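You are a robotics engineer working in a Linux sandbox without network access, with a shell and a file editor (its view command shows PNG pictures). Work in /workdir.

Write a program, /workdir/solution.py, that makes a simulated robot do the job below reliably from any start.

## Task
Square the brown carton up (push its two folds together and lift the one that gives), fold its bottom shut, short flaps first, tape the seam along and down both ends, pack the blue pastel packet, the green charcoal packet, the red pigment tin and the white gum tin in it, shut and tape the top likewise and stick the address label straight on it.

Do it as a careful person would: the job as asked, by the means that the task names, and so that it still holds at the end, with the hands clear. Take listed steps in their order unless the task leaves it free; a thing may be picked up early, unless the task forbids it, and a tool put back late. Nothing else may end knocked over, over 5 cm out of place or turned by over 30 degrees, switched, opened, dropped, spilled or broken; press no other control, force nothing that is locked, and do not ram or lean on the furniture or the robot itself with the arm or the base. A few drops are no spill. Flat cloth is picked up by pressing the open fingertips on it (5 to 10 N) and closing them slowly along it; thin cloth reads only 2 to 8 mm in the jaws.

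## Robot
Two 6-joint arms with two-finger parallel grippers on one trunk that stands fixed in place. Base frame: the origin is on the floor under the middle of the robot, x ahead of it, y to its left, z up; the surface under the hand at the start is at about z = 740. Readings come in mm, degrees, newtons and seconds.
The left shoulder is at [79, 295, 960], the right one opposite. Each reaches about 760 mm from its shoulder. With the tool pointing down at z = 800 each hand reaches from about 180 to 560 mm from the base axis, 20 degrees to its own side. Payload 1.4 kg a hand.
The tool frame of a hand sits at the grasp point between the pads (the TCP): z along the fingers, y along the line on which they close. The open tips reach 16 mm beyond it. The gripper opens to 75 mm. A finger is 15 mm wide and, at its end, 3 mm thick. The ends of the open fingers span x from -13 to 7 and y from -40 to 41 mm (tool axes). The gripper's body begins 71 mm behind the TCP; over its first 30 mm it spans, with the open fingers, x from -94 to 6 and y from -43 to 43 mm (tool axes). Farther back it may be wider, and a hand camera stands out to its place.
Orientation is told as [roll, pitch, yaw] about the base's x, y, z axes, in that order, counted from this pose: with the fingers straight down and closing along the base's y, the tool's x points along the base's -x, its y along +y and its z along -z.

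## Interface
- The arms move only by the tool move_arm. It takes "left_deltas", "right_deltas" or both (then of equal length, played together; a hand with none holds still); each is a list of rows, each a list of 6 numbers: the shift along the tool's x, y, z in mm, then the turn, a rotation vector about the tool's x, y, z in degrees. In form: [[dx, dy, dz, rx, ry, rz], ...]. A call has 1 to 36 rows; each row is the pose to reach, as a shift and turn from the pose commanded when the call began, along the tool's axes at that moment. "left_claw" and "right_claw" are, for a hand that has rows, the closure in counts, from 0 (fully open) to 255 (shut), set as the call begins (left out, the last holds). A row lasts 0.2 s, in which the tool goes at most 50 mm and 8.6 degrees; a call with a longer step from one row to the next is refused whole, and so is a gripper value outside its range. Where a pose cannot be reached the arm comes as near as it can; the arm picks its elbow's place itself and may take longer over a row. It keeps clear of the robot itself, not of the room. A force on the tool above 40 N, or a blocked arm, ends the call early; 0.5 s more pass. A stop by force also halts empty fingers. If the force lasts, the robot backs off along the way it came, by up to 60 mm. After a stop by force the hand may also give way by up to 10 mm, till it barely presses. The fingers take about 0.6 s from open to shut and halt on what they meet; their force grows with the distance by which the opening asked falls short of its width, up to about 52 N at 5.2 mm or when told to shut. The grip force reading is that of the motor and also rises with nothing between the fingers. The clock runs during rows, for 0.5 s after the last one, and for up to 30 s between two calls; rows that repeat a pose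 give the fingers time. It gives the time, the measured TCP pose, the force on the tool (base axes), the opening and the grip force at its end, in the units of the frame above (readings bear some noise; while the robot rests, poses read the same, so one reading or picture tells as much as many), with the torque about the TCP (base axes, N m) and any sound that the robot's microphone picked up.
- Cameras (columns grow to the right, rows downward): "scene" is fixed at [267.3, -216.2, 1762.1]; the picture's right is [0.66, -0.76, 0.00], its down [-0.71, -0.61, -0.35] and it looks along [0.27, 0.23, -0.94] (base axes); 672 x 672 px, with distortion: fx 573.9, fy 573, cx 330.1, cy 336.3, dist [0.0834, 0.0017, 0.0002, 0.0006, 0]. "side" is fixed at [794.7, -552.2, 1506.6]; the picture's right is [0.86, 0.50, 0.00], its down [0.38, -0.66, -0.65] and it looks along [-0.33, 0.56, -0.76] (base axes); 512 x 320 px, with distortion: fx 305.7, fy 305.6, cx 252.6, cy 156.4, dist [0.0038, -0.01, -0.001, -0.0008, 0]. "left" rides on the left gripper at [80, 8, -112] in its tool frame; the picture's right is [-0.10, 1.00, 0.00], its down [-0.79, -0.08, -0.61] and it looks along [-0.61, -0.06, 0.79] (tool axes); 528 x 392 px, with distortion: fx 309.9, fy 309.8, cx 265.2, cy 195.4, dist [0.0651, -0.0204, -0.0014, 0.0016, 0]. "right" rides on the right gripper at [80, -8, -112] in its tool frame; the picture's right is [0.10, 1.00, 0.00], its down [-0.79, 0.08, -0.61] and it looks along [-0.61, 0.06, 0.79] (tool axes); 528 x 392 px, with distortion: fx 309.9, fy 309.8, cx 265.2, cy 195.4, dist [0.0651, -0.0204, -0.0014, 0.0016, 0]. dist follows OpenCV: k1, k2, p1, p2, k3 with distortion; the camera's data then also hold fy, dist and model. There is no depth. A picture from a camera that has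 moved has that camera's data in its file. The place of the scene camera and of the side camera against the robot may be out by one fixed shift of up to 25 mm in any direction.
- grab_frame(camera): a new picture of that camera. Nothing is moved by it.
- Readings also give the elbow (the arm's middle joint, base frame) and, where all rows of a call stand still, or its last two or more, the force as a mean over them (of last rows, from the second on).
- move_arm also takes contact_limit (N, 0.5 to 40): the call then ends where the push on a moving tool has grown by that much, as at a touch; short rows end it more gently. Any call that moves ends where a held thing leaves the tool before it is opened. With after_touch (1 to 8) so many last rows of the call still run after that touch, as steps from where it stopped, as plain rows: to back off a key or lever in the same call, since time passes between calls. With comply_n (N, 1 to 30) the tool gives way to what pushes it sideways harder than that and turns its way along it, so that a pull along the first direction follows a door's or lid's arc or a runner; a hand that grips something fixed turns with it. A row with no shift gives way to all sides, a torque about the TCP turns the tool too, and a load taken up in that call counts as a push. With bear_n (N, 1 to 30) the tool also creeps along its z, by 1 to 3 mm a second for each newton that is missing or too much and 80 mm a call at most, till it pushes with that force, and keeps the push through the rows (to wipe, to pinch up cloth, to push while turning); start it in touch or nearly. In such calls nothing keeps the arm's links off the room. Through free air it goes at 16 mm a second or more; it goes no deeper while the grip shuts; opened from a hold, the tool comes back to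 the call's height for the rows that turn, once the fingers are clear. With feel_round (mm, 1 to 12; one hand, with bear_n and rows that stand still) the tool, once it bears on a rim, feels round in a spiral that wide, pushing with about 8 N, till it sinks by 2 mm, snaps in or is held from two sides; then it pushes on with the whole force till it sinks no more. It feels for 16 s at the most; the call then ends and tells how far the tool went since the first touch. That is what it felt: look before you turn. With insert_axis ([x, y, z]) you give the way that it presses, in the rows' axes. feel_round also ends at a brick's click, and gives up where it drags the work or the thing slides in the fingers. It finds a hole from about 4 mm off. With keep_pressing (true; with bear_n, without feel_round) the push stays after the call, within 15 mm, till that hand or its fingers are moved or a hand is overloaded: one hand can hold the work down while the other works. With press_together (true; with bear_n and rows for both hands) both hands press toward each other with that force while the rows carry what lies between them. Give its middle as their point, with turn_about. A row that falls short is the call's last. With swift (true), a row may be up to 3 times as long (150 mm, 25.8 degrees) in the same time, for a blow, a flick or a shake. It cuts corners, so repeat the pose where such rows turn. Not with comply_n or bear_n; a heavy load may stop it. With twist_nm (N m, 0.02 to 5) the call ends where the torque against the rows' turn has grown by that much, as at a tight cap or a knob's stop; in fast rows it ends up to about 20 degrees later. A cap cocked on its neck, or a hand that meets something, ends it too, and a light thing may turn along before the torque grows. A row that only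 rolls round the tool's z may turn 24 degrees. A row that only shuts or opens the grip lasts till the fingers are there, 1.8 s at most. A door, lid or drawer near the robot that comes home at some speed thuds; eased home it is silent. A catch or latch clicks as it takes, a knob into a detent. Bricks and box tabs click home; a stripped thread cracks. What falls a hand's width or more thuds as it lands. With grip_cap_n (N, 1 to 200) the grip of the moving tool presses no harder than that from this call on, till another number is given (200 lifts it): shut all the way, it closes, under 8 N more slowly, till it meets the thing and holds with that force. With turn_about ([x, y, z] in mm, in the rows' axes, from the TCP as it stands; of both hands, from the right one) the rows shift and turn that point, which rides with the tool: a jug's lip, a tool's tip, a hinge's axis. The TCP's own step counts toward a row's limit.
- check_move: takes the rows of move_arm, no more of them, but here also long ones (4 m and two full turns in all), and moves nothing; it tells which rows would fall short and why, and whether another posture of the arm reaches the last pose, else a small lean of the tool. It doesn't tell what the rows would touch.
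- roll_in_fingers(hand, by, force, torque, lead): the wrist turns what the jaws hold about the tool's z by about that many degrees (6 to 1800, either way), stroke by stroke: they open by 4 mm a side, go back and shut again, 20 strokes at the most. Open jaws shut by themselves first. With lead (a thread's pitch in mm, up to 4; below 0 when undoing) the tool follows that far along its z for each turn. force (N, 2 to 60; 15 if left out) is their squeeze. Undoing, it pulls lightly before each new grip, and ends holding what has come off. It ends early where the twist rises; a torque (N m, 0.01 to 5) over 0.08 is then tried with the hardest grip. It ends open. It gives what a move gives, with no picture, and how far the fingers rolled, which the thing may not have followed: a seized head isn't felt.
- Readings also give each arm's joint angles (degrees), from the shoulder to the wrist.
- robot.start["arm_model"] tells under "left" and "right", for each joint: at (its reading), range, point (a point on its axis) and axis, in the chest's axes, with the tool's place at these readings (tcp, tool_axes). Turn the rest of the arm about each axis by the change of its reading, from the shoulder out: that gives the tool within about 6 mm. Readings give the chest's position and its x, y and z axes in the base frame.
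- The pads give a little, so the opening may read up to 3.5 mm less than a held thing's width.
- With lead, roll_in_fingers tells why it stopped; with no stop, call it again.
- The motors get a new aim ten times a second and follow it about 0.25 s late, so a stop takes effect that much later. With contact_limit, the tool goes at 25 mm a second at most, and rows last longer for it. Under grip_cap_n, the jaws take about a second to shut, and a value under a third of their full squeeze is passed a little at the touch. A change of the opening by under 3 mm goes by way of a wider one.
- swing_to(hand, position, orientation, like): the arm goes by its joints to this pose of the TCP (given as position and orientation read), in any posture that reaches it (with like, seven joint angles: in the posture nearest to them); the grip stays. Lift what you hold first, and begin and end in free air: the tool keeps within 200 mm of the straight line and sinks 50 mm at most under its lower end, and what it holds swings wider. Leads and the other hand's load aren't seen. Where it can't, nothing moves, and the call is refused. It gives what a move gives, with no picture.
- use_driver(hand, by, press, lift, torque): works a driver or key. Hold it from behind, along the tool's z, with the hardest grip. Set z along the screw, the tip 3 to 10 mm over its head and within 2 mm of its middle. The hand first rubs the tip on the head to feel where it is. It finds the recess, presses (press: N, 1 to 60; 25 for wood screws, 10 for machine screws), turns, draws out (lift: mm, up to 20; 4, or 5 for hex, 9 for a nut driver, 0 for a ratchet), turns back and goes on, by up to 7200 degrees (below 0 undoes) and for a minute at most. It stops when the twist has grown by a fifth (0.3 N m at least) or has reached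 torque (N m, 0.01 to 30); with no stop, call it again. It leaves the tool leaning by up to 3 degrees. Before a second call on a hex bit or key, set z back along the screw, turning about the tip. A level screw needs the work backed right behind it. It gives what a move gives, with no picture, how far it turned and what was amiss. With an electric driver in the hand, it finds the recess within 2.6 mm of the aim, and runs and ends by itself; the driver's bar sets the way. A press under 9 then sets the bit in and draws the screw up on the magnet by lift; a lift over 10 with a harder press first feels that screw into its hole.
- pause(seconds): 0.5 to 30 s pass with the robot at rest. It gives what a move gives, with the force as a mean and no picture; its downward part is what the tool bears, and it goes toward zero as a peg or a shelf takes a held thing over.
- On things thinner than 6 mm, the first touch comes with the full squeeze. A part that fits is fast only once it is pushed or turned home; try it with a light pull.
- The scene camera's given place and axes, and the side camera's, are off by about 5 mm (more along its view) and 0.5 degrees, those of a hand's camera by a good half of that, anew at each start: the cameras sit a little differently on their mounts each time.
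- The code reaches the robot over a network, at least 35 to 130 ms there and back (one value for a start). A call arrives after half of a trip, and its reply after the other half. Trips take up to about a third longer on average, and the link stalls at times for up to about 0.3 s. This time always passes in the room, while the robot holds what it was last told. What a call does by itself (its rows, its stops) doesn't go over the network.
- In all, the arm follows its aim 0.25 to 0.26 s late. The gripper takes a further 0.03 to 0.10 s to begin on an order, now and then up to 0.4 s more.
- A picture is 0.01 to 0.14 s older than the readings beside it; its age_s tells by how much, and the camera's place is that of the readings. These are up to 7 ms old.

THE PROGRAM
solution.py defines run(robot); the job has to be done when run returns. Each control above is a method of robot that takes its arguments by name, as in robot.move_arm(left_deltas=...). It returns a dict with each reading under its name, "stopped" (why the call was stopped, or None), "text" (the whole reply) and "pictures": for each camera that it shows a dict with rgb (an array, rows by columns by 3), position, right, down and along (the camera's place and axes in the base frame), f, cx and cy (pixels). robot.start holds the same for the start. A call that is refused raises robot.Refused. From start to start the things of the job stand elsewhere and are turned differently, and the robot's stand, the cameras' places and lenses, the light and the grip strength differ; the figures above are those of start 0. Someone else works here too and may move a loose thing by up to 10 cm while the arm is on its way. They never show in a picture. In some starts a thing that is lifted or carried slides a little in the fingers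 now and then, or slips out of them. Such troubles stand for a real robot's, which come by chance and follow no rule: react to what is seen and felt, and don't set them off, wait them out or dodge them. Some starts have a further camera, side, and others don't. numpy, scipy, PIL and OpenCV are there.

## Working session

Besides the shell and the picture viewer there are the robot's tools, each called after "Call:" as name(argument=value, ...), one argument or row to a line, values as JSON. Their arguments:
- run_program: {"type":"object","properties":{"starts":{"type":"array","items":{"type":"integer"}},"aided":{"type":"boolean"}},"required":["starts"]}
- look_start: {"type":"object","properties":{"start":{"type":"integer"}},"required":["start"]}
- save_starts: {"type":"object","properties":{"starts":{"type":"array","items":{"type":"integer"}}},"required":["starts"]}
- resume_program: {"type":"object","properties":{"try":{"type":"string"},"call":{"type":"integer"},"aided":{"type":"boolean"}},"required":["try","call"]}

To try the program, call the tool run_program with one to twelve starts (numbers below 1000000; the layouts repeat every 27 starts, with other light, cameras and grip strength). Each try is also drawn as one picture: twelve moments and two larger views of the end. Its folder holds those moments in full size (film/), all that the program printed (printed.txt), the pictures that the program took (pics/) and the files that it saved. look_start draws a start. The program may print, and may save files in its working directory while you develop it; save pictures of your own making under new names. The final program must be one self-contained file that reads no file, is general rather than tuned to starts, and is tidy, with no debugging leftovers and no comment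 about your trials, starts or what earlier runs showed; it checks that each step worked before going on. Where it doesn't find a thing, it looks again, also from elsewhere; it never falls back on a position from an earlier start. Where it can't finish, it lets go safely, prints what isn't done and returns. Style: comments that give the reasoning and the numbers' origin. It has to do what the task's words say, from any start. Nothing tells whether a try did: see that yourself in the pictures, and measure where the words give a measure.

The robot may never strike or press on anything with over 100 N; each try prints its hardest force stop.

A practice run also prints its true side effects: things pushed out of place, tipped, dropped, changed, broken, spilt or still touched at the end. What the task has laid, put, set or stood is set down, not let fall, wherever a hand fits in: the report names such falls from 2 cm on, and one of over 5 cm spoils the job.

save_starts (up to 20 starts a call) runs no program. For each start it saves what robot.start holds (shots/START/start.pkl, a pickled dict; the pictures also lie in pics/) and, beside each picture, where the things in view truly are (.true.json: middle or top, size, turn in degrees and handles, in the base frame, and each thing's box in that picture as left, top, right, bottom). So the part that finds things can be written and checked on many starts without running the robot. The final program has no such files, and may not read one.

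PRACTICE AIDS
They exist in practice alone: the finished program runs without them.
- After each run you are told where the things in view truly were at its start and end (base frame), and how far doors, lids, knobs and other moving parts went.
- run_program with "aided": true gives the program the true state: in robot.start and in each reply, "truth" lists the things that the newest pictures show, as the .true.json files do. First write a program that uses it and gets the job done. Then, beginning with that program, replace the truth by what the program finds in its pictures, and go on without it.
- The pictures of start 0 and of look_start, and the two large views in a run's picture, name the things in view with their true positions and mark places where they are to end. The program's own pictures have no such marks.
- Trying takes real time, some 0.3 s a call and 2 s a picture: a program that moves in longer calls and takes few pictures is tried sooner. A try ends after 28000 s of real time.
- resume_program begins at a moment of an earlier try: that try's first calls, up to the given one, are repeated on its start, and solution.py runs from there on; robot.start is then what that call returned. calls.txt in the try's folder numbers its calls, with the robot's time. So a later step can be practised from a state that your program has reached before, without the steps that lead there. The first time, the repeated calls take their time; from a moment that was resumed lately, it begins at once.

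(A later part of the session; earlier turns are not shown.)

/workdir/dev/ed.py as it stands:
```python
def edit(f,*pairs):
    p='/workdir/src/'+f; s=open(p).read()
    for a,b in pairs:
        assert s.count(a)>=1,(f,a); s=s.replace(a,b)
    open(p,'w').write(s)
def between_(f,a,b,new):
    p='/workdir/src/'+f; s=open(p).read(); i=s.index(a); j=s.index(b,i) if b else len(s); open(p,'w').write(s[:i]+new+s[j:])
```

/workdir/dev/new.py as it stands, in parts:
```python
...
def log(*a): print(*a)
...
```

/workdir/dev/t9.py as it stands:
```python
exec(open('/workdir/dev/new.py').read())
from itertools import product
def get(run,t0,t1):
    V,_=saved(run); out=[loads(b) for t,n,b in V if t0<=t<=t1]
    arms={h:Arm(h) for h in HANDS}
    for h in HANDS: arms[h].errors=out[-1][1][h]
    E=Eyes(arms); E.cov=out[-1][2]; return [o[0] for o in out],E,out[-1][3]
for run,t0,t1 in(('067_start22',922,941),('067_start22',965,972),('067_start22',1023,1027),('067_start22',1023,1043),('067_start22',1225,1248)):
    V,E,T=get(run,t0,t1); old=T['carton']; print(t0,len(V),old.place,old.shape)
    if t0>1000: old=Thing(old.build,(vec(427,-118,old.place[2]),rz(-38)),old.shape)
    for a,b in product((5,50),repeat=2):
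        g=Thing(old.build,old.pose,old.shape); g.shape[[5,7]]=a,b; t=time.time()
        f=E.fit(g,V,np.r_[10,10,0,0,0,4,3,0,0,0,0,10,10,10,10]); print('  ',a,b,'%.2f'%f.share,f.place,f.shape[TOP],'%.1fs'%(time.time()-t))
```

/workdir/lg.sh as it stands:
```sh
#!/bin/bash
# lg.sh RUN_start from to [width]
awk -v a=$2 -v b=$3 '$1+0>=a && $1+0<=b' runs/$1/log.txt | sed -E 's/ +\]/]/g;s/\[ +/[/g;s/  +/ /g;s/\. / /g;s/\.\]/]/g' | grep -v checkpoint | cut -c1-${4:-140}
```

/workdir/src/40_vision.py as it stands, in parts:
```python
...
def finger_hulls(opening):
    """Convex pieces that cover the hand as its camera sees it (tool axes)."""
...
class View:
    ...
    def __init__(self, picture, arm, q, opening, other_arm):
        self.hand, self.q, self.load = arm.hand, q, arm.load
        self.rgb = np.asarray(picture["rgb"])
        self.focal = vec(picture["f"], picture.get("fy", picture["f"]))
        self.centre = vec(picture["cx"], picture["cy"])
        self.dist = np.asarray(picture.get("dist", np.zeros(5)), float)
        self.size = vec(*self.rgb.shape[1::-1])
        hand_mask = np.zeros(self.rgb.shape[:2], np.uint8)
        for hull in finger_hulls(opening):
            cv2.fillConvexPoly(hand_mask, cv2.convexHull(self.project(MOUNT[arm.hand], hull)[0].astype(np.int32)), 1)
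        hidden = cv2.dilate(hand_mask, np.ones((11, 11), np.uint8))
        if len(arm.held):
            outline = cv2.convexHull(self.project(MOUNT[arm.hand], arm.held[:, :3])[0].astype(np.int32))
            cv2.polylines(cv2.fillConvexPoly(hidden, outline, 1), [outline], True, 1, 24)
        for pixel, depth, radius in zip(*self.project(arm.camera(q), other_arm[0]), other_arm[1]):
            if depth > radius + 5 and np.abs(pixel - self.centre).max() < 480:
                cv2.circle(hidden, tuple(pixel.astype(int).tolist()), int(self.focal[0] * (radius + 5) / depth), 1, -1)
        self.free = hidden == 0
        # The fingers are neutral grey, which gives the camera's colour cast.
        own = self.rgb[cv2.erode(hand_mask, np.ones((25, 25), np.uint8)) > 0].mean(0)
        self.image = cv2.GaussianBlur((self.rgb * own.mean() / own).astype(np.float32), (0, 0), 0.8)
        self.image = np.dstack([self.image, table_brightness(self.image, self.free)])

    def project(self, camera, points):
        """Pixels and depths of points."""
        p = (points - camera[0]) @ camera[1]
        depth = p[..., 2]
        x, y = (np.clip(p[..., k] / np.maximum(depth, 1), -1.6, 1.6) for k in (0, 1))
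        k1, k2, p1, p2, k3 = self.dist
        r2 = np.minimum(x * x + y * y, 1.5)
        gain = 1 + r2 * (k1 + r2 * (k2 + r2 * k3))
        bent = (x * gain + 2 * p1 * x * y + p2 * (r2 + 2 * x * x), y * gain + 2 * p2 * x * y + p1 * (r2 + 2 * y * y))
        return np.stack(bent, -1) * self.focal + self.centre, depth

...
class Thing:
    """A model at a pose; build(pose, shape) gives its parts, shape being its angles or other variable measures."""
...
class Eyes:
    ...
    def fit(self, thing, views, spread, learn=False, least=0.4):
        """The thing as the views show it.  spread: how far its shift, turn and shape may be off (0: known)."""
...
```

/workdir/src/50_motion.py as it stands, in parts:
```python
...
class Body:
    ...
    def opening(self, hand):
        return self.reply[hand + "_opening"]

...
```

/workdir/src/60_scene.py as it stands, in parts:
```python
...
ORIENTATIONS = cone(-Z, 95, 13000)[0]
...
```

View /workdir/v/a.png

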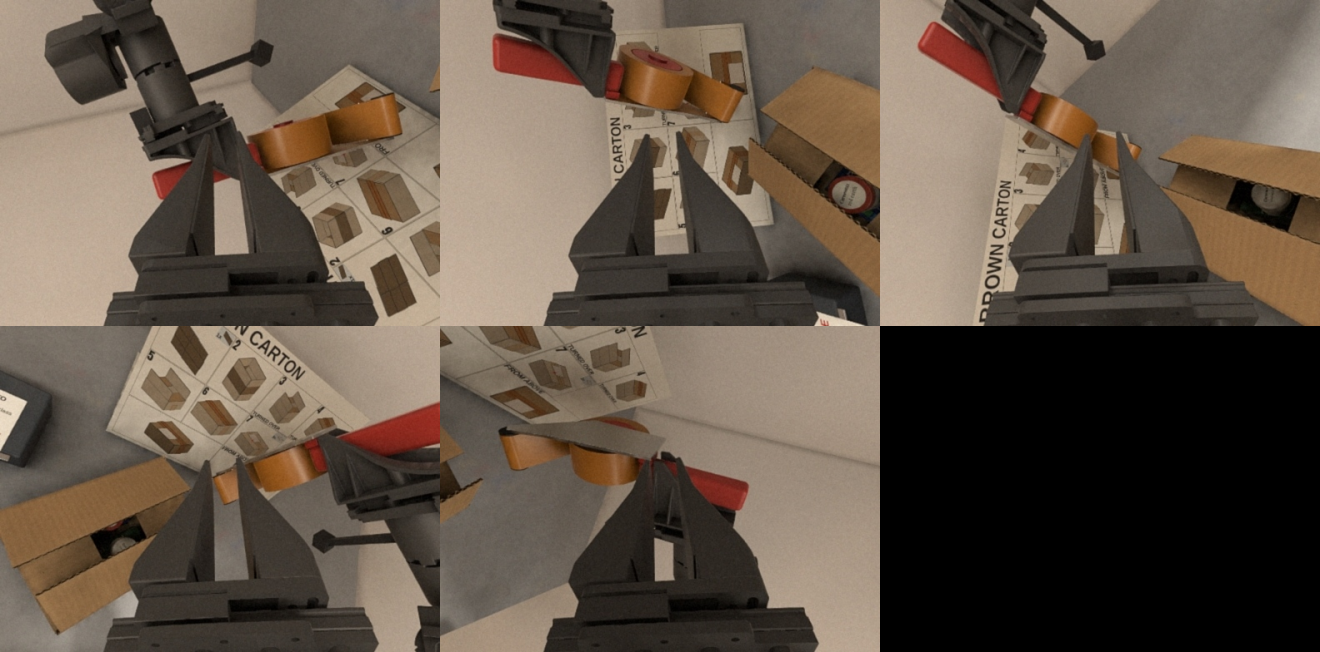

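```bash
cd /workdir && cat src/60_scene.py; for r in runs/06[79]_*; do echo -n "${r#runs/}: "; grep -aE 'fit .*moved \[-?0 -?0 -?0\] \[[^ ]+ [^ ]+ [^ ]+ [^ ]+ [^ ]+ [^ ]+\]$' $r/log.txt | awk '{printf "%s:%s ",$3,$5}'; echo; done
```

```text
# ---------------------------------------------------------------- looking

# Joint angles at which an arm waits out of the way, over its own end of the table.
ASIDE = vec(-50, -12, 95, 55, 90, 0)
ORIENTATIONS = cone(-Z, 95, 13000)[0]


def patch(x, y, depth, breadth):
    """A grid of points on the table."""
    return vec(*[(x + i * depth / 2, y + j * breadth / 2, TABLE + 20) for i in (-1, 0, 1) for j in (-1, -0.3, 0.3, 1)])


# Until the things are found, the hands keep out of all the space that they might fill.
UNKNOWN_ROOM = Room([fixed(block(150, 1200, -900, 900, 0, 810)), fixed(block(500, 1200, -300, 500, 0, 830)),
                     fixed(block(640, 1200, -900, 900, 0, 1020))])
CARTON_AREA, GUN_AREA = patch(430, -200, 330, 520), patch(450, -530, 380, 200)
NEAR_GOODS_AREA, FAR_GOODS_AREA = patch(400, 170, 320, 520), patch(620, 100, 300, 460)
WHOLE_TABLE = [("left", NEAR_GOODS_AREA), ("left", FAR_GOODS_AREA), ("right", CARTON_AREA), ("right", GUN_AREA)]


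def resting(build, height=0, shape=()):
    return Thing(build, ((TABLE + height) * Z, np.eye(3)), shape)


# What is searched for: a sample of the thing, and the headings that it may have.
SOUGHT = {"carton": (resting(lying_carton_parts, 0, [FLAT_CORNER] + [0] * 8), np.arange(-150, -29, 4)),
          "gun": (resting(gun_parts, GUN_HEIGHT), np.arange(-60, 90, 5)),
          "label": (resting(label_parts, 75), np.arange(-175, 0, 6)),
          **{name: (resting(build), np.arange(0, 180, 10) if "packet" in name else [0]) for name, build in GOODS.items()}}


def sliding(thing, shift, turn):
    """The spread of a thing that can only slide and turn on the table."""
    return np.r_[shift, shift, 0, 0, 0, turn, np.zeros(len(thing.shape))]


# A thing in the fingers: its name, the thing as it lay before, the fingertips' pose on it and the width between them.
Held = namedtuple("Held", "name thing grasp width")


class Scene:
    """The robot and all that it knows of the table."""

    def __init__(self, robot):
        self.body = Body(robot)
        self.eyes = Eyes(self.body.arms)
        self.things = {}
        self.turned_over = False
        self.packed = {}            # the goods that are in the carton, with their places in its axes
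        self.in_hand = {}           # for each hand that holds a thing, the Held
        self.lost = {}              # for each hand that has lost a thing, the Held and where the hand was
        self.carton_doubts = []     # other states in which the carton may be, if the present step goes wrong
        self.gun_home = None        # the pose in which the gun lay when it was first taken
        self.dabbing = None         # the right hand's axes for pressing on the label
        self.edges = None           # x of the table's front edge, y of its left edge
        self.rng = np.random.default_rng(0)
        self.first_views = {hand: self.view_of(hand, robot.start) for hand in HANDS}

    def parts(self, *without):
        return [part for name, thing in self.things.items() if name not in without for part in thing.parts()]

    def room(self, *without):
        return Room(self.parts(*without))

    def view_of(self, hand, reply):
        body = self.body
        # The other arm is masked out, but not what it holds.
        bare = copy(body.arms[other(hand)])
        bare.held = NOTHING
        return View(reply["pictures"][hand], body.arms[hand], body.q(hand), body.opening(hand), bare.balls(body.q(other(hand))))

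    def picture(self, hand):
        return self.view_of(hand, self.body.robot.grab_frame(camera=hand))

    def vantage(self, hand, points, room, distances=(230, 420), unlike=()):
        """A free posture, not far off, from which the camera sees the points, and differently from earlier views."""
        body, lens, n = self.body, self.first_views[hand], len(ORIENTATIONS)
        arm, axes = body.arms[hand], ORIENTATIONS @ MOUNT[hand][1]
        # The lower half of the picture is mostly filled by the fingers.
        sight = apply(axes, unit(self.rng.uniform((-0.3, -0.4, 1), (0.3, -0.05, 1), (n, 3))))
        eye = points.mean(0) - sight * self.rng.uniform(*distances, (n, 1))
        q, margin = arm.joints(eye + apply(ORIENTATIONS, arm.point - MOUNT[hand][0]), ORIENTATIONS)
        q, eye, axes, sight = (a[(margin > 4) & (sight[:, 2] < -0.45)] for a in (q, eye, axes, sight))
        seen = lens.shows(*lens.project((ORIGIN, np.eye(3)), (points - eye[:, None]) @ axes))
        merit = -0.5 * sight[:, 2] - np.abs(q - body.drives[hand].aim).max(1) / 250
        if unlike:
            merit += np.min([norm(sight - unit(points.mean(0) - self.eyes.camera(view)[0])).clip(max=0.7)
                             + (norm((q - view.q)[:, :5]) / 60 + 2 * (view.hand != hand)).clip(max=1.3)
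                             for view in unlike], 0)
        free = body.gap_function(hand, room, body.drives[other(hand)].aim)
        others = body.arms[other(hand)].balls(body.q(other(hand)))
        best = np.argsort(-merit - 3 * seen.mean(1))[:500]
        best = best[free(q[best]) > 30][:120]
        if not len(best):
            raise GiveUp(f"the {hand} hand finds no place to look from")
        rays = points[:, None] + np.linspace(0.12, 0.9, 14)[:, None] * (eye[best, None, None] - points[:, None])
        clear = (room.gaps(rays, 0).min(-1) > 6) & (ball_gap((rays, np.zeros(14)), others) > 10)
        return q[best[np.argmax(merit[best] + 3 * (seen[best] & clear).mean(1))]]

    def look(self, hand, points, room=None, **wishes):
        room = room or self.room()
        for tries_left in (2, 1, 0):
            try:
                self.body.travel({hand: self.vantage(hand, points, room, **wishes)}, room)
                return self.picture(hand)
            except GiveUp:
                if not tries_left:
                    raise

    def holds(self, hand):
        # The pads give, so the opening reads up to 3.5 mm less than the width.
        return -7 < self.body.opening(hand) - self.in_hand[hand].width < 4

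    def check_hold(self, hand):
        if not self.holds(hand):
            raise GiveUp(f"the {self.in_hand[hand].name} is not in the fingers")

    def hover(self, name, hand, grasp, height):
        """Bring the open hand to so high over a grasp of a thing, till its camera agrees to within a few mm."""
        for _ in range(4):
            before = self.things[name]
            if not self.confirm(name, hand):
                raise GiveUp(f"the {name} was no longer in its place")
            place, axes = chained(self.things[name].pose, grasp)
            if norm(self.things[name].place - before.place) < 5 and self.things[name].share > 0.55:
                break
            self.body.move({hand: Goal(place + height * Z, axes)}, rows=2)
        return place, axes

    def step_aside(self, *hands):
        self.body.travel({hand: ASIDE for hand in hands}, self.room())

    def search(self, name, views, learn=False, spread=(7, 5)):
        """Search the whole table for a thing, and note where it is.  False if the views do not show it."""
        sample, yaws = SOUGHT[name]
        spread = sliding(sample, spread[0], spread[1] * (len(yaws) > 1))
        for guess, score in candidates(self.eyes, views, sample, yaws, self.edges, self.parts(name)):
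            found = self.eyes.fit(guess, views, spread, learn) if score > 0.3 else guess
            # The plainer its colours stand out, the more of its outline may be hidden.
            if found.share + score / 5 > 0.58:
                self.things[name] = found
                return True
        return False

    def hunt(self, name, views, areas, room=None, **wishes):
        """Search the views for a thing, then further ones of the (hand, area)s till it shows."""
        for hand, area in [*areas, (None, None)]:
            if views and self.search(name, views, **wishes):
                return
            if hand:
                self.body.travel({other(hand): ASIDE}, room or self.room())
                views.append(self.look(hand, area, room, distances=(280, 480), unlike=views))
        raise GiveUp(f"the {name} was not found")

    def confirm(self, name, *hands):
        """Take a thing's place anew from where the hands are.  False if it had to be looked for from elsewhere."""
        old, views = self.things[name], [self.picture(hand) for hand in hands]
        # Half of a straight outline still fits after a shift along it; of a round one, hardly any does.
        least = 0.25 if old.faint else 0.38 if "tin" in name else 0.5
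        found = self.eyes.fit(old, views, sliding(old, 5, 4 * (len(SOUGHT[name][1]) > 1)), least=0.8 * least)
        if found.share > least and norm(found.place - old.place) < 14:
            self.things[name], found.faint = found, old.faint
            return True
        corners = outline_of(old)
        around = patch(*corners.mean(0)[:2], *(np.ptp(corners, axis=0)[:2] + 160))
        views.append(self.look(hands[-1], around, unlike=views))
        self.hunt(name, views, [(hands[0], around), *WHOLE_TABLE])
        self.things[name].faint = norm(self.things[name].place - old.place) < 14
        return False


def survey(scene):
    """Find everything, from postures that differ enough to tell the arms' errors as well."""
    views = list(scene.first_views.values())
    for hand, areas in (("right", [CARTON_AREA] * 3 + [FAR_GOODS_AREA, CARTON_AREA, CARTON_AREA, GUN_AREA, GUN_AREA]),
                        ("left", [NEAR_GOODS_AREA, FAR_GOODS_AREA] * 2 + [CARTON_AREA] * 4)):
        scene.body.travel({other(hand): ASIDE}, UNKNOWN_ROOM)
        for area in areas:
            views.append(scene.look(hand, area, UNKNOWN_ROOM, distances=(330, 520), unlike=views))
    interpret(scene, views)


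def interpret(scene, views):
    eyes, things = scene.eyes, scene.things
    # The flat carton is large enough to be found while the cameras' poses are still some degrees off.
    scene.edges = table_edges(eyes, views)[0] + 15, 600
    scene.hunt("carton", views, [("left", CARTON_AREA), ("right", CARTON_AREA)], UNKNOWN_ROOM, learn=True, spread=(20, 5))
    scene.edges = table_edges(eyes, views)
    scene.hunt("gun", views, [("right", GUN_AREA)] * 2, UNKNOWN_ROOM, learn=True)
    # Sunlight on the table can look as white as the card, so only the back right is searched for it.
    back_right = scene.edges[0] + 330, 80
    foot, _ = next(candidates(eyes, views, resting(card_foot_parts), np.arange(-111, -68, 3), back_right, scene.parts()))
    things["card"] = Thing(card_parts, foot.pose)
    elsewhere = [("left", FAR_GOODS_AREA), ("left", NEAR_GOODS_AREA), ("right", FAR_GOODS_AREA), ("right", CARTON_AREA)]
    scene.hunt("label", views, elsewhere, UNKNOWN_ROOM, learn=True)
    things["feeder"] = Thing(feeder_parts, chained(things["label"].pose, inverse(LABEL_ON_FEEDER)))
    for name in GOODS:
        scene.hunt(name, views, elsewhere, UNKNOWN_ROOM)
    things["carton"] = eyes.fit(things["carton"], views, sliding(things["carton"], 5, 2))
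067_start16: 
067_start18: 
067_start19: 
067_start20: 
067_start21: 
067_start22: 
067_start23: 
067_start5: 
069_start1: 
069_start11: 
069_start14: 
069_start22: 
069_start23: 
069_start5: 
069_start7: 
069_start8: 
```

```bash
cd /workdir && python - <<'E'
import glob,re
for r in sorted(glob.glob('runs/06[79]_*')):
    out=[]
    for l in open(r+'/log.txt'):
        m=re.match(r'(\S+) fit (\d+) share (\S+) \[(.*?)\] \S+ moved \[(.*?)\] \[(.*?)\]',l)
        if m and len(m[6].split())==6: out.append('%s:%s[%s]'%(m[2],m[3],' '.join('%.0f'%float(x) for x in m[6].split())))
    print(r[5:],*out)
E
cat src/75_opening.py | sed -n 1,75p
```

```text
067_start16 2:0.62[3 1 0 1 2 0] 2:0.58[3 0 -0 -0 0 0]
067_start18 2:0.55[2 -0 1 2 -4 -1] 2:0.55[-1 -0 -2 0 -0 -0]
067_start19 2:0.55[6 0 -2 1 1 -0] 2:0.54[-4 1 2 1 0 -1]
067_start20 2:0.60[-3 1 0 1 1 -0] 2:0.64[-3 1 2 1 0 0]
067_start21 2:0.57[-1 -0 -2 2 0 -1] 2:0.62[2 -1 -1 1 0 -0]
067_start22 2:0.58[-2 1 -0 2 1 -1]
067_start23 2:0.58[2 -0 -2 2 0 -1]
067_start5 2:0.53[0 1 4 1 2 -0]
069_start1 2:0.57[2 0 6 1 -16 -1] 2:0.47[2 0 1 2 1 -1] 3:0.51[2 0 1 1 1 -2] 2:0.49[2 0 3 1 -0 -1] 3:0.50[1 0 3 0 -0 -1] 2:0.55[-0 1 2 2 1 -2]
069_start11 2:0.58[-3 1 3 2 2 -1] 2:0.56[-2 1 3 -0 2 -1]
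069_start14 2:0.59[1 0 3 2 -2 -2] 2:0.57[7 0 2 1 1 -1] 2:0.62[1 1 2 0 -0 -1]
069_start22 2:0.56[-1 1 2 2 0 -1] 2:0.52[-1 0 3 2 1 -0]
069_start23 2:0.58[-0 -0 -2 1 0 -1] 2:0.53[3 -0 -1 0 1 -0]
069_start5 2:0.51[1 1 3 2 1 0] 2:0.51[1 1 3 1 0 -0]
069_start7 2:0.59[4 -1 -2 1 1 -0] 2:0.44[-15 -1 -2 3 2 -2] 3:0.42[-15 -1 -2 3 2 -2] 4:0.43[6 0 -2 0 2 -0] 5:0.46[5 0 -1 0 2 -1] 2:0.37[3 -1 -1 -0 1 -3] 3:0.41[4 -0 -1 -1 1 -2] 4:0.44[4 -0 -2 -1 1 -1] 5:0.47[4 -0 -2 -0 1 -1] 2:0.55[6 -0 0 0 2 -1]
069_start8 2:0.50[4 -0 2 -0 2 -0] 3:0.51[4 0 2 1 2 -0] 2:0.55[-4 0 2 2 1 -1]


# ---------------------------------------------------------------- making the carton up

# Where the fingertips press on the flat carton to slide it: on its two upper walls, well apart.
FLAT_TIPS = {"left": vec((-40, 20, 11)), "right": vec((190, 20, 13))}


def lay_out(scene):
    """Bring the flat carton to where both hands can get at its folds."""
    for _ in range(3):
        now, best = squaring_merit(scene, tuple(map(np.array, zip(scene.things["carton"].pose, scene.squaring_spot))))
        if now > best - 0.7:
            return
        drag(scene, "carton", FLAT_TIPS, scene.squaring_spot, 6)


def carton_guesses(scene):
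    return dict.fromkeys([scene.things["carton"], *scene.carton_doubts])


def see_carton(scene, shift=10, corner=3, flaps=10, hands=HANDS, from_here=False):
    """Fit the carton to a picture from each of the hands, and to further ones if those leave a doubt."""
    old, views = scene.things["carton"], []
    spread = np.r_[shift, shift, 0, 0, 0, shift / 2.5, corner, np.zeros(4), np.full(4, flaps)]
    points = outline_of(old)[::3]
    for count, hand in enumerate(3 * hands):
        stay = from_here and count < len(hands)
        views.append(scene.picture(hand) if stay else scene.look(hand, points, distances=(300, 480), unlike=views))
        if count + 1 >= len(hands):
            # A fit only reaches some 20 degrees from where it begins, so the other possible states are tried too.
            found = max((scene.eyes.fit(guess, views, spread) for guess in carton_guesses(scene)), key=lambda fit: fit.share)
            if found.share > 0.5:
                scene.things["carton"], scene.carton_doubts = found, []
                return found
    scene.carton_doubts = scene.carton_doubts or [old]
    raise GiveUp("the carton was not seen as expected")


def find_carton(scene):
    """Find the carton anew after a mishap, in whichever of its possible states fits best."""
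    guesses, views = carton_guesses(scene), []
    points = np.vstack([outline_of(guess) for guess in guesses])
    low, high = points.min(0) - 50, points.max(0) + 30
    room = Room([*scene.parts("carton"), fixed(block(*np.c_[low, high].ravel()))])
    for hand in 2 * HANDS:
        scene.step_aside(*HANDS)
        for _ in range(2):
            views.append(scene.look(hand, points[::len(points) // 24], room, distances=(350, 520), unlike=views))
        fits = []
        for guess in guesses:
            spread = np.r_[20, 20, 0, 0, 0, 8, 10, np.zeros(4), np.full(4, 15 * (guess.build is carton_parts))]
            nearby = next(candidates(scene.eyes, views, guess, np.arange(-32, 33, 8), scene.edges, scene.parts("carton")))[0]
            fits += [scene.eyes.fit(start, views, spread) for start in (guess, nearby)]
        found = max(fits, key=lambda fit: fit.share)
        if found.share > 0.5 and len(views) > 2:
            scene.things["carton"], scene.carton_doubts = found, []
            return
    raise GiveUp("the carton was not found")


# The push that turns the walls is great while they lie flat and falls as they rise: corner angles and newtons.
OPENING_PUSH = np.array([(0, 25), (10, 22), (20, 15), (30, 8), (45, 4), (60, 2), (75, 1), (108, 1), (114, 0)])
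# Slid so far to the right, the carton stays clear of the feeder and within the right hand's reach as it leans over.
SLIDE = 110


def fold_goal(thing, hand, angle, slide=0, up=0, out=0, share=1):
    """Where a hand works on its fold of the lying carton at a corner angle, and its push."""
    u, v, _ = thing.axes.T
    push = -SIDE[hand] * np.interp(angle, *OPENING_PUSH.T) * u
    if hand == "left":
        # It holds the left fold back till the wall above that begins to lean over it.
        along, height = np.interp(angle, [108, 120, 135], [-123, -193, -263]), np.interp(angle, [108, 120, 135], [3, 63, 133])
        lean, down = np.interp(angle, [85, 100], [35, 48]), np.interp(angle, [20, 35], [3, 1]) * (slide == 0)
```

```bash
cd /workdir && python - <<'E'
exec(open('/workdir/dev/ed.py').read())
edit('40_vision.py',
('''        hand_mask = np.zeros(self.rgb.shape[:2], np.uint8)
        for hull in finger_hulls(opening):
            cv2.fillConvexPoly(hand_mask, cv2.convexHull(self.project(MOUNT[arm.hand], hull)[0].astype(np.int32)), 1)
''','''        hand_mask = self.hand_mask(opening)
'''),
('''    def project(self, camera, points):''','''    def hand_mask(self, opening):
        mask = np.zeros(self.rgb.shape[:2], np.uint8)
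        for hull in finger_hulls(opening):
            cv2.fillConvexPoly(mask, cv2.convexHull(self.project(MOUNT[self.hand], hull)[0].astype(np.int32)), 1)
        return mask

    def project(self, camera, points):'''))
edit('60_scene.py',
('''        body, lens, n = self.body, self.first_views[hand], len(ORIENTATIONS)
''','''        body, lens, n = self.body, copy(self.first_views[hand]), len(ORIENTATIONS)
        lens.free = lens.hand_mask(body.opening(hand) + 5) == 0
'''))
edit('85_gun.py',('''            if found.share > 0.5:''','''            # The fingers hide much of it; the more views there are, the less likely is a chance fit.
            if found.share > 0.53 - 0.03 * count:'''))
E
./lg.sh 069_start14 215 392 200; awk '$1>225&&$1<392' runs/069_start14/moves.txt | grep crease | cut -c1-170
```

```text
230.0 STOP None [('right hand out of reach, approached as far as the arm can', "row 1 (row 1: the arm can't take that pose from this posture; short by 0.0 mm and 4.0 degrees)")] [array([-50., -12., 0.
232.1 agree left True [0 -0.1 0 0 0 0] [0 -0.1 0.6 0.7 0.9 -0.4]
237.2 agree right True [0 0 -3.4 0.7 0.2 0] [0 -2.5 2 -2.3 0.4 0.2]
239.9 fit 2 share 0.58 [387.1 -104.4 876.5] -90.6 moved [-2.9 -2.5 0] [86.9 0 0 0 0 -1.8 -0.3 3 -0.9]
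239.9 fit 2 share 0.00 [448.3 -191.8 740] -88.7 moved [0 0 0] [88.2 0 0 0 0 0 0 0 0]
239.9 stand the carton up | c 390,-102,876 hd -91 up 0,-100,0 bbf=2 ftf=2 lw=87 rw=87
239.9 > crease
281.3 fit 2 share 0.60 [389 -103.5 876.5] -90.8 moved [1.9 0.9 0] [87.6 0 0 0 0 -2.6 100.7 -2.6 98.5]
281.3 fit 2 share 0.58 [388.8 -103.7 876.5] -90.9 moved [1.7 0.7 0] [87.7 0 0 0 0 -2.5 58.8 -2.7 98.9]
281.3 fit 2 share 0.56 [384.9 -103.7 876.5] -91.2 moved [-2.2 0.6 0] [87.5 0 0 0 0 -0.8 3.6 -3.1 98.2]
281.3 fit 2 share 0.61 [387.8 -104.8 876.5] -90.7 moved [0.7 -0.4 0] [88 0 0 0 0 -2.5 101.2 -2.3 54.6]
281.3 fit 2 share 0.58 [387.2 -103.8 876.5] -90.7 moved [0.1 0.6 0] [87.9 0 0 0 0 -2.6 62.1 -0.4 55.1]
281.3 fit 2 share 0.57 [383.7 -105.6 876.5] -91.1 moved [-3.4 -1.2 0] [87.7 0 0 0 0 -0.9 4.2 -3.5 53.6]
281.3 fit 2 share 0.58 [389.2 -103.3 876.5] -90.9 moved [2.2 1.1 0] [87.6 0 0 0 0 -2.6 100.6 -2.6 13.6]
281.3 fit 2 share 0.57 [386.9 -103.8 876.5] -91.2 moved [-0.1 0.6 0] [87.8 0 0 0 0 -2.9 61.1 -1.4 23.8]
281.3 fit 2 share 0.55 [384.5 -103.4 876.5] -91.2 moved [-2.6 0.9 0] [87.6 0 0 0 0 -0.6 2.1 -2.5 15.1]
281.3 > recover
289.4 > crease
324.3 fit 2 share 0.63 [376.8 -104.1 876.5] -104.7 moved [-11 0.8 0] [87.5 0 0 0 0 -3.8 109.9 -1.4 108.5]
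324.3 fit 2 share 0.60 [375.1 -106.2 876.5] -104.7 moved [-12.7 -1.4 0] [88 0 0 0 0 -1.2 62.1 -4 109.1]
324.3 fit 2 share 0.60 [378.2 -104.5 876.5] -104.6 moved [-9.6 0.3 0] [87.5 0 0 0 0 -3 11.5 -3.7 108.6]
324.3 fit 2 share 0.60 [376.4 -105.1 876.5] -104.7 moved [-11.4 -0.2 0] [87.6 0 0 0 0 -1.6 109.5 -1 61.1]
324.3 fit 2 share 0.56 [375.1 -106.3 876.5] -104.7 moved [-12.7 -1.5 0] [88 0 0 0 0 -1.2 62 -3.7 60.8]
324.3 fit 2 share 0.56 [375 -106.2 876.5] -104.7 moved [-12.8 -1.4 0] [87.9 0 0 0 0 -1.4 13.4 -3.6 61.4]
324.3 fit 2 share 0.57 [375 -106.3 876.5] -104.6 moved [-12.7 -1.5 0] [87.9 0 0 0 0 -1.3 108.6 -3.2 3.1]
324.3 fit 2 share 0.54 [374.7 -106.6 876.5] -104.7 moved [-13.1 -1.8 0] [88 0 0 0 0 -1 61 -3.4 3]
324.3 fit 2 share 0.53 [374.7 -106.4 876.5] -104.7 moved [-13.1 -1.6 0] [87.7 0 0 0 0 -1.4 11.7 -3.7 3.2]
324.3 fold the short bottom flaps | c 377,-106,876 hd -105 up 0,-100,0 bbf=-2 lbf=108 lw=88 rbf=109 rw=88
324.3 > carry_carton
353.7 fit 2 share 0.54 [428 -64.3 876.5] -41.4 moved [-2 0.7 0] [87.3 0 0 0 0 -3.8 109.9 -1.4 108.5]
353.7 fit 2 share 0.00 [376.8 -104.1 876.5] -104.7 moved [0 0 0] [87.5 0 0 0 0 -3.8 109.9 -1.4 108.5]
353.7 > crease
390.9 fit 2 share 0.69 [426.4 -63.4 876.5] -41.5 moved [-1.6 0.9 0] [87.7 0 0 0 0 51.3 111 53.1 112.7]
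390.9 fit 2 share 0.68 [426.4 -63.4 876.5] -41.5 moved [-1.6 0.9 0] [87.7 0 0 0 0 51.1 110.9 53.1 109.6]
390.9 fit 2 share 0.69 [426.4 -63.4 876.5] -41.5 moved [-1.6 0.9 0] [87.7 0 0 0 0 51.3 111 53.1 99.2]
390.9 fit 2 share 0.63 [425.5 -63.4 876.5] -41.5 moved [-2.6 0.9 0] [87.9 0 0 0 0 51.2 101.3 42 99.6]
390.9 fold the long bottom flaps | c 430,-65,876 hd -42 up 0,-100,0 bbf=53 fbf=51 lbf=102 lw=88 rbf=100 rw=88
390.9 > tape_seam
390.9 > ready_gun
390.9 > take_gun
250.0 travel<crease L 393,45,990 e 2,0,3 F 0,-1,-4 ft -5,3,-3 o 0 lag 4; R 385,-256,987 e 1,-2,-1 F 1,0,2 ft -3,2,-2 o 0 lag 8;
251.0 settle<crease L 390,44,985 e 0,-1,-2 F 0,-1,0 ft 4,-2,2 o 0 lag 10; R 384,-251,989 e 0,2,1 F 0,-1,2 ft 4,0,2 o 0 lag 5;
252.0 settle<crease L 391,46,990 e 1,1,2 F -1,0,1 ft 1,0,-1 o 0 lag 14; R 384,-253,987 e 0,0,-1 F 1,0,-4 ft -1,1,1 o 0 lag 10;
253.0 settle<crease L 390,43,987 e 0,-2,-1 F 0,-2,-4 ft 0,0,2 o 0 lag 13;
254.2 crease<fold_flaps L 393,28,988 e 4,-1,0 F 0,-1,-3 ft -4,4,-3 o 0 lag 8; R 383,-237,989 e -2,1,1 F 1,2,-2 ft 5,-1,2 o 0 lag 9;
255.6 crease<fold_flaps L 395,5,982 e 8,8,-2 F 0,-5,-4 ft -4,8,-2 o 0 lag 23; R 384,-215,983 e -3,-9,-2 F 1,5,-4 ft 5,-5,2 o 0 lag 16;
257.0 crease<fold_flaps L 392,-21,967 e 6,6,-3 F -2,-3,-5 ft -4,6,-1 o 0 lag 19; R 385,-188,968 e -3,-6,-2 F 1,5,-9 ft 1,-5,4 o 0 lag 18;
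258.4 crease<fold_flaps L 391,-37,947 e 6,4,0 F -1,-3,-4 ft -5,5,3 o 0 lag 22; R 387,-173,947 e -3,-5,1 F 1,4,-11 ft 0,-4,6 o 0 lag 20;
259.8 crease<fold_flaps L 392,-40,913 e 7,4,-7 F -1,-1,-9 ft 1,-2,5 o 0 lag 32; R 385,-170,918 e -4,-5,-1 F 1,1,-7 ft 0,0,7 o 0 lag 20;
261.2 crease<fold_flaps L 384,-24,890 e -1,10,-6 F 0,3,-5 ft -1,-3,4 o 0 lag 37; R 383,-179,896 e -6,-5,0 F 1,-1,-12 ft 0,1,5 o 0 lag 25;
262.6 crease<fold_flaps L 380,-8,872 e -6,10,-5 F 0,4,-7 ft 0,-2,4 o 0 lag 33; R 383,-196,876 e -5,-4,-1 F 1,-3,-8 ft 0,2,3 o 0 lag 24;
264.0 crease<fold_flaps L 385,-3,871 e -1,4,1 F 0,4,-1 ft -5,2,-1 o 0 lag 23; R 382,-205,870 e -6,-4,0 F 0,-4,0 ft -3,1,0 o 0 lag 16;
265.5 crease<fold_flaps L 385,-2,871 e -2,5,0 F 0,3,-1 ft -4,2,1 o 0 lag 18; R 383,-206,871 e -5,-4,0 F 0,-3,0 ft -3,1,0 o 0 lag 13;
274.9 crease<fold_flaps L 384,-38,969 e -1,-3,-2 F 0,2,3 ft -6,4,-2 o 0 lag 2; R 388,-171,970 e -1,3,0 F -1,-2,7 ft -1,1,-2 o 0 lag 15;
296.5 travel<crease L 387,-13,984 e 0,1,-1 F 0,0,-3 ft -5,3,-3 o 0 lag 4; R 389,-162,939 e -1,0,-1 F 0,2,-1 ft -4,-1,-1 o 0 lag 11;
297.5 settle<crease L 387,-16,988 e -1,-1,2 F -1,-1,-2 ft -2,1,-1 o 0 lag 6;
298.5 settle<crease L 390,-15,984 e 2,0,-2 F 0,-1,-1 ft 6,-4,2 o 0 lag 11;
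299.5 settle<crease L 387,-15,985 e -1,-1,0 F -1,0,-1 ft -5,2,-4 o 0 lag 6;
300.8 crease<fold_flaps L 390,-24,973 e 2,1,-1 F 1,-2,-6 ft 0,0,1 o 0 lag 13; R 389,-164,925 e 0,0,1 F 1,1,-4 ft 1,1,2 o 0 lag 9;
302.2 crease<fold_flaps L 389,-43,940 e 2,-1,-6 F 0,-2,-2 ft -5,3,-2 o 0 lag 11; R 379,-209,874 e -9,-17,-3 F 1,-1,-7 ft 0,-1,2 o 0 lag 14;
303.7 crease<fold_flaps L 388,-46,921 e 2,-2,1 F 1,-1,-7 ft 1,-1,4 o 0 lag 24; R 383,-210,873 e -5,-18,-3 F 1,0,-6 ft 0,0,1 o 0 lag 10;
305.1 crease<fold_flaps L 389,-48,910 e 2,-13,14 F 0,1,-7 ft -5,2,2 o 0 lag 27; R 384,-205,873 e -4,-13,-3 F 1,1,-5 ft 0,0,2 o 0 lag 9;
306.4 crease<fold_flaps L 386,-24,882 e -2,-6,6 F 0,2,-10 ft 0,-3,6 o 0 lag 36; R 385,-201,873 e -3,-10,-3 F 0,0,-5 ft 2,1,2 o 0 lag 10;
307.9 crease<fold_flaps L 388,-13,877 e -1,-5,7 F 0,3,-3 ft -6,3,0 o 0 lag 23; R 387,-205,872 e -1,-3,1 F 0,-2,0 ft -4,-1,0 o 0 lag 10;
309.3 crease<fold_flaps L 388,-11,877 e 0,-4,7 F 0,3,-3 ft -4,1,1 o 0 lag 24; R 388,-207,873 e 1,-5,3 F 0,-2,-1 ft -2,0,1 o 0 lag 11;
318.5 crease<fold_flaps L 387,-39,973 e 0,-3,3 F 0,2,2 ft -7,4,-3 o 0 lag 5; R 389,-173,972 e 0,1,1 F -1,-2,6 ft 0,1,-3 o 0 lag 14;
362.7 travel<crease L 508,18,998 e 0,-2,0 F -1,0,0 ft -1,0,-1 o 0 lag 7; R 349,-152,997 e 2,-2,-1 F 1,1,0 ft 4,-1,2 o 0 lag 2;
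363.6 settle<crease L 504,21,996 e -4,1,-2 F 0,-1,-1 ft 8,-1,1 o 0 lag 12; R 346,-150,999 e -1,0,1 F 0,0,-1 ft 4,-1,2 o 0 lag 9;
364.6 settle<crease L 507,21,998 e 0,1,0 F 1,0,2 ft 3,0,0 o 0 lag 17;
365.9 crease<fold_flaps L 497,8,997 e 1,1,-1 F 1,-1,-2 ft 8,-2,2 o 0 lag 13; R 358,-134,1000 e -1,2,2 F 3,3,-3 ft -3,-2,-2 o 0 lag 13;
367.3 crease<fold_flaps L 477,-11,992 e -3,0,-5 F -2,-4,-2 ft 10,2,3 o 0 lag 24; R 373,-117,998 e -3,0,1 F 6,6,-4 ft -5,-5,-2 o 0 lag 26;
368.8 crease<fold_flaps L 466,-23,985 e -3,0,-7 F -4,-4,-4 ft -4,6,-2 o 0 lag 31; R 384,-104,994 e -2,1,2 F 7,8,-6 ft -6,-6,0 o 0 lag 20;
370.2 crease<fold_flaps L 454,-37,972 e -6,-3,-7 F -2,-4,-5 ft 8,1,6 o 0 lag 24; R 394,-92,982 e -2,3,3 F 6,6,-8 ft -3,-4,6 o 0 lag 21;
371.6 crease<fold_flaps L 451,-40,966 e -3,1,1 F -3,0,-3 ft -6,4,2 o 0 lag 32; R 401,-84,969 e -1,3,4 F 5,5,-9 ft -1,-2,8 o 0 lag 35;
373.3 crease<fold_flaps L 443,-47,935 e -6,0,-15 F -1,-1,-6 ft 2,0,4 o 0 lag 21; R 406,-79,951 e -2,3,1 F 3,3,-10 ft 1,0,7 o 0 lag 48;
374.8 crease<fold_flaps L 447,-48,928 e 1,2,-6 F 0,-1,-7 ft 6,-1,8 o 0 lag 31; R 407,-78,932 e -3,1,-2 F 2,1,-9 ft 1,0,6 o 0 lag 51;
376.2 crease<fold_flaps L 448,-49,929 e 2,1,-5 F 0,0,-6 ft 6,-2,8 o 0 lag 28; R 407,-78,931 e -3,1,-3 F 2,1,-7 ft 1,0,6 o 0 lag 46;
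385.4 crease<fold_flaps L 483,-11,1007 e 0,-3,3 F -1,3,3 ft -8,1,-3 o 0 lag 6; R 371,-117,1006 e -1,4,3 F -3,-4,3 ft 3,2,2 o 0 lag 10;
```

```bash
cd /workdir && cat > dev/t13.py <<'E'
exec(open('/workdir/dev/t9.py').read().split('for run,t0')[0])
import re
from multiprocessing import Pool
def job(a):
    run,t1,idx,rest=a
    V,E,T=get(run,t1-9,t1+.1); old=T['carton']; out='%s %.0f n%d '%(run[4:],t1,len(V)); V=V[-2:]
    for a,b in product(np.arange(rest,0,-47),repeat=2):
        g=Thing(old.build,old.pose,old.shape); g.shape[idx]=a,b
        f=E.fit(g,V,np.r_[10,10,0,0,0,4,3,0,0,0,0,10,10,10,10]); v=np.concatenate([m.points[1] for m in f.matches.values() if m])
        out+='| %.0f,%.0f %.2f %.0f '%(*f.shape[idx],f.share,(v-.35).sum())
    return out
J=[]
for run in sorted(r.split('/')[-1] for r in glob.glob('/workdir/runs/069_*')):
    for l in open(f'/workdir/runs/{run}/log.txt'):
        if 'fold the short' in l: J.append((run,float(l.split()[0]),[6,8],100.4))
J+=[('069_start14',281.3,[6,8],100.4),('069_start14',239.9,[6,8],100.4),('069_start7',1017.3,[5,7],55.8)]
for o in Pool(8).map(job,J): print(o)
E
nproc; time python dev/t13.py
```

```text
2
start1 287 n2 | 100,99 0.58 102 | 101,66 0.55 79 | 101,7 0.54 87 | 57,98 0.58 95 | 56,55 0.54 71 | 57,7 0.53 77 | 3,98 0.58 99 | 4,66 0.54 72 | 4,7 0.52 78 
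start1 1133 n2 | 100,100 0.68 123 | 100,52 0.61 103 | 100,17 0.60 93 | 51,100 0.62 101 | 48,52 0.56 80 | 56,17 0.53 67 | 1,101 0.63 108 | 1,52 0.57 86 | 1,18 0.56 79 
start11 226 n2 | 100,101 0.55 68 | 100,51 0.53 60 | 100,8 0.53 64 | 54,100 0.54 61 | 55,56 0.51 52 | 63,11 0.51 54 | 16,100 0.52 58 | 1,59 0.50 55 | 15,5 0.50 55 
start11 816 n2 | 95,100 0.64 116 | 95,100 0.63 113 | 95,31 0.54 75 | 85,100 0.61 104 | 85,100 0.60 102 | 52,28 0.46 44 | 17,100 0.54 69 | 17,93 0.51 58 | 17,22 0.45 39 
start14 324 n2 | 110,109 0.60 107 | 110,61 0.56 86 | 110,9 0.55 82 | 62,109 0.58 89 | 63,59 0.54 81 | 64,3 0.52 71 | 14,109 0.58 90 | 11,62 0.52 69 | 11,3 0.52 69 
start14 1053 n2 | 100,101 0.69 127 | 100,75 0.67 119 | 100,13 0.63 102 | 70,101 0.66 116 | 53,75 0.62 104 | 61,15 0.58 86 | 5,101 0.66 122 | 5,75 0.64 114 | 5,13 0.60 95 
start22 282 n2 | 102,101 0.60 86 | 102,55 0.58 77 | 102,9 0.55 72 | 54,101 0.60 81 | 54,55 0.57 72 | 58,9 0.53 66 | 7,101 0.58 82 | 6,55 0.56 74 | 4,12 0.53 70 
start22 816 n2 | 98,101 0.62 114 | 98,95 0.58 98 | 103,25 0.52 64 | 82,101 0.60 102 | 83,90 0.57 89 | 82,22 0.54 76 | 17,90 0.56 77 | 17,90 0.56 76 | 17,25 0.47 44 
start23 302 n2 | 99,101 0.65 114 | 98,53 0.60 95 | 99,3 0.59 97 | 66,100 0.61 95 | 65,53 0.57 78 | 64,3 0.56 80 | 17,100 0.63 112 | 18,53 0.59 95 | 18,3 0.58 98 
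start23 850 n2 | 98,101 0.64 109 | 99,46 0.63 93 | 98,-1 0.60 90 | 59,101 0.61 86 | 59,43 0.58 72 | 61,-1 0.56 67 | -5,101 0.62 97 | -5,51 0.59 80 | -5,-6 0.56 74 
start5 348 n2 | 101,102 0.63 105 | 102,55 0.58 87 | 102,9 0.57 84 | 55,102 0.59 90 | 55,55 0.54 70 | 55,8 0.52 68 | 11,102 0.57 85 | 11,55 0.53 69 | 11,15 0.51 63 
start5 905 n2 | 99,98 0.68 117 | 99,55 0.64 103 | 100,-5 0.59 99 | 59,98 0.65 101 | 59,50 0.61 87 | 59,-4 0.54 72 | 2,99 0.65 103 | 2,55 0.61 90 | 3,-4 0.55 80 
start7 279 n2 | 102,98 0.62 120 | 102,53 0.58 92 | 103,7 0.56 97 | 58,98 0.61 110 | 58,54 0.57 80 | 57,8 0.54 86 | 5,98 0.60 110 | 4,58 0.57 83 | 5,8 0.54 89 
start7 959 n2 | 101,98 0.62 93 | 101,55 0.60 82 | 101,12 0.58 78 | 58,98 0.58 75 | 58,54 0.55 66 | 58,14 0.54 62 | 2,98 0.56 78 | 2,54 0.54 69 | 2,14 0.53 65 
start8 350 n2 | 107,107 0.56 88 | 107,58 0.53 71 | 106,1 0.54 84 | 55,106 0.53 71 | 55,59 0.49 54 | 55,1 0.49 59 | 5,106 0.53 77 | 5,58 0.50 59 | 3,1 0.50 69 
start8 862 n2 | 99,99 0.66 119 | 99,56 0.61 86 | 99,-0 0.58 87 | 55,100 0.62 85 | 71,48 0.59 76 | 71,19 0.51 57 | -5,100 0.58 79 | -2,48 0.55 62 | -2,-0 0.51 56 
start14 281 n2 | 101,99 0.58 88 | 101,54 0.59 88 | 100,14 0.56 83 | 59,99 0.56 80 | 59,56 0.56 83 | 59,20 0.55 78 | 2,98 0.53 70 | 18,55 0.55 72 | 4,15 0.53 70 
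start14 240 n2 | 98,103 0.49 58 | 94,55 0.49 59 | 96,-2 0.50 71 | 46,102 0.49 60 | 54,55 0.48 56 | 46,-1 0.50 72 | -0,96 0.55 92 | -0,55 0.55 95 | -0,-2 0.56 104 
start7 1017 n2 | 40,56 0.44 33 | 37,1 0.56 76 | -1,55 0.61 105 | -2,-0 0.71 141 
real	1m26.110s
user	2m49.885s
sys	0m0.461s
```

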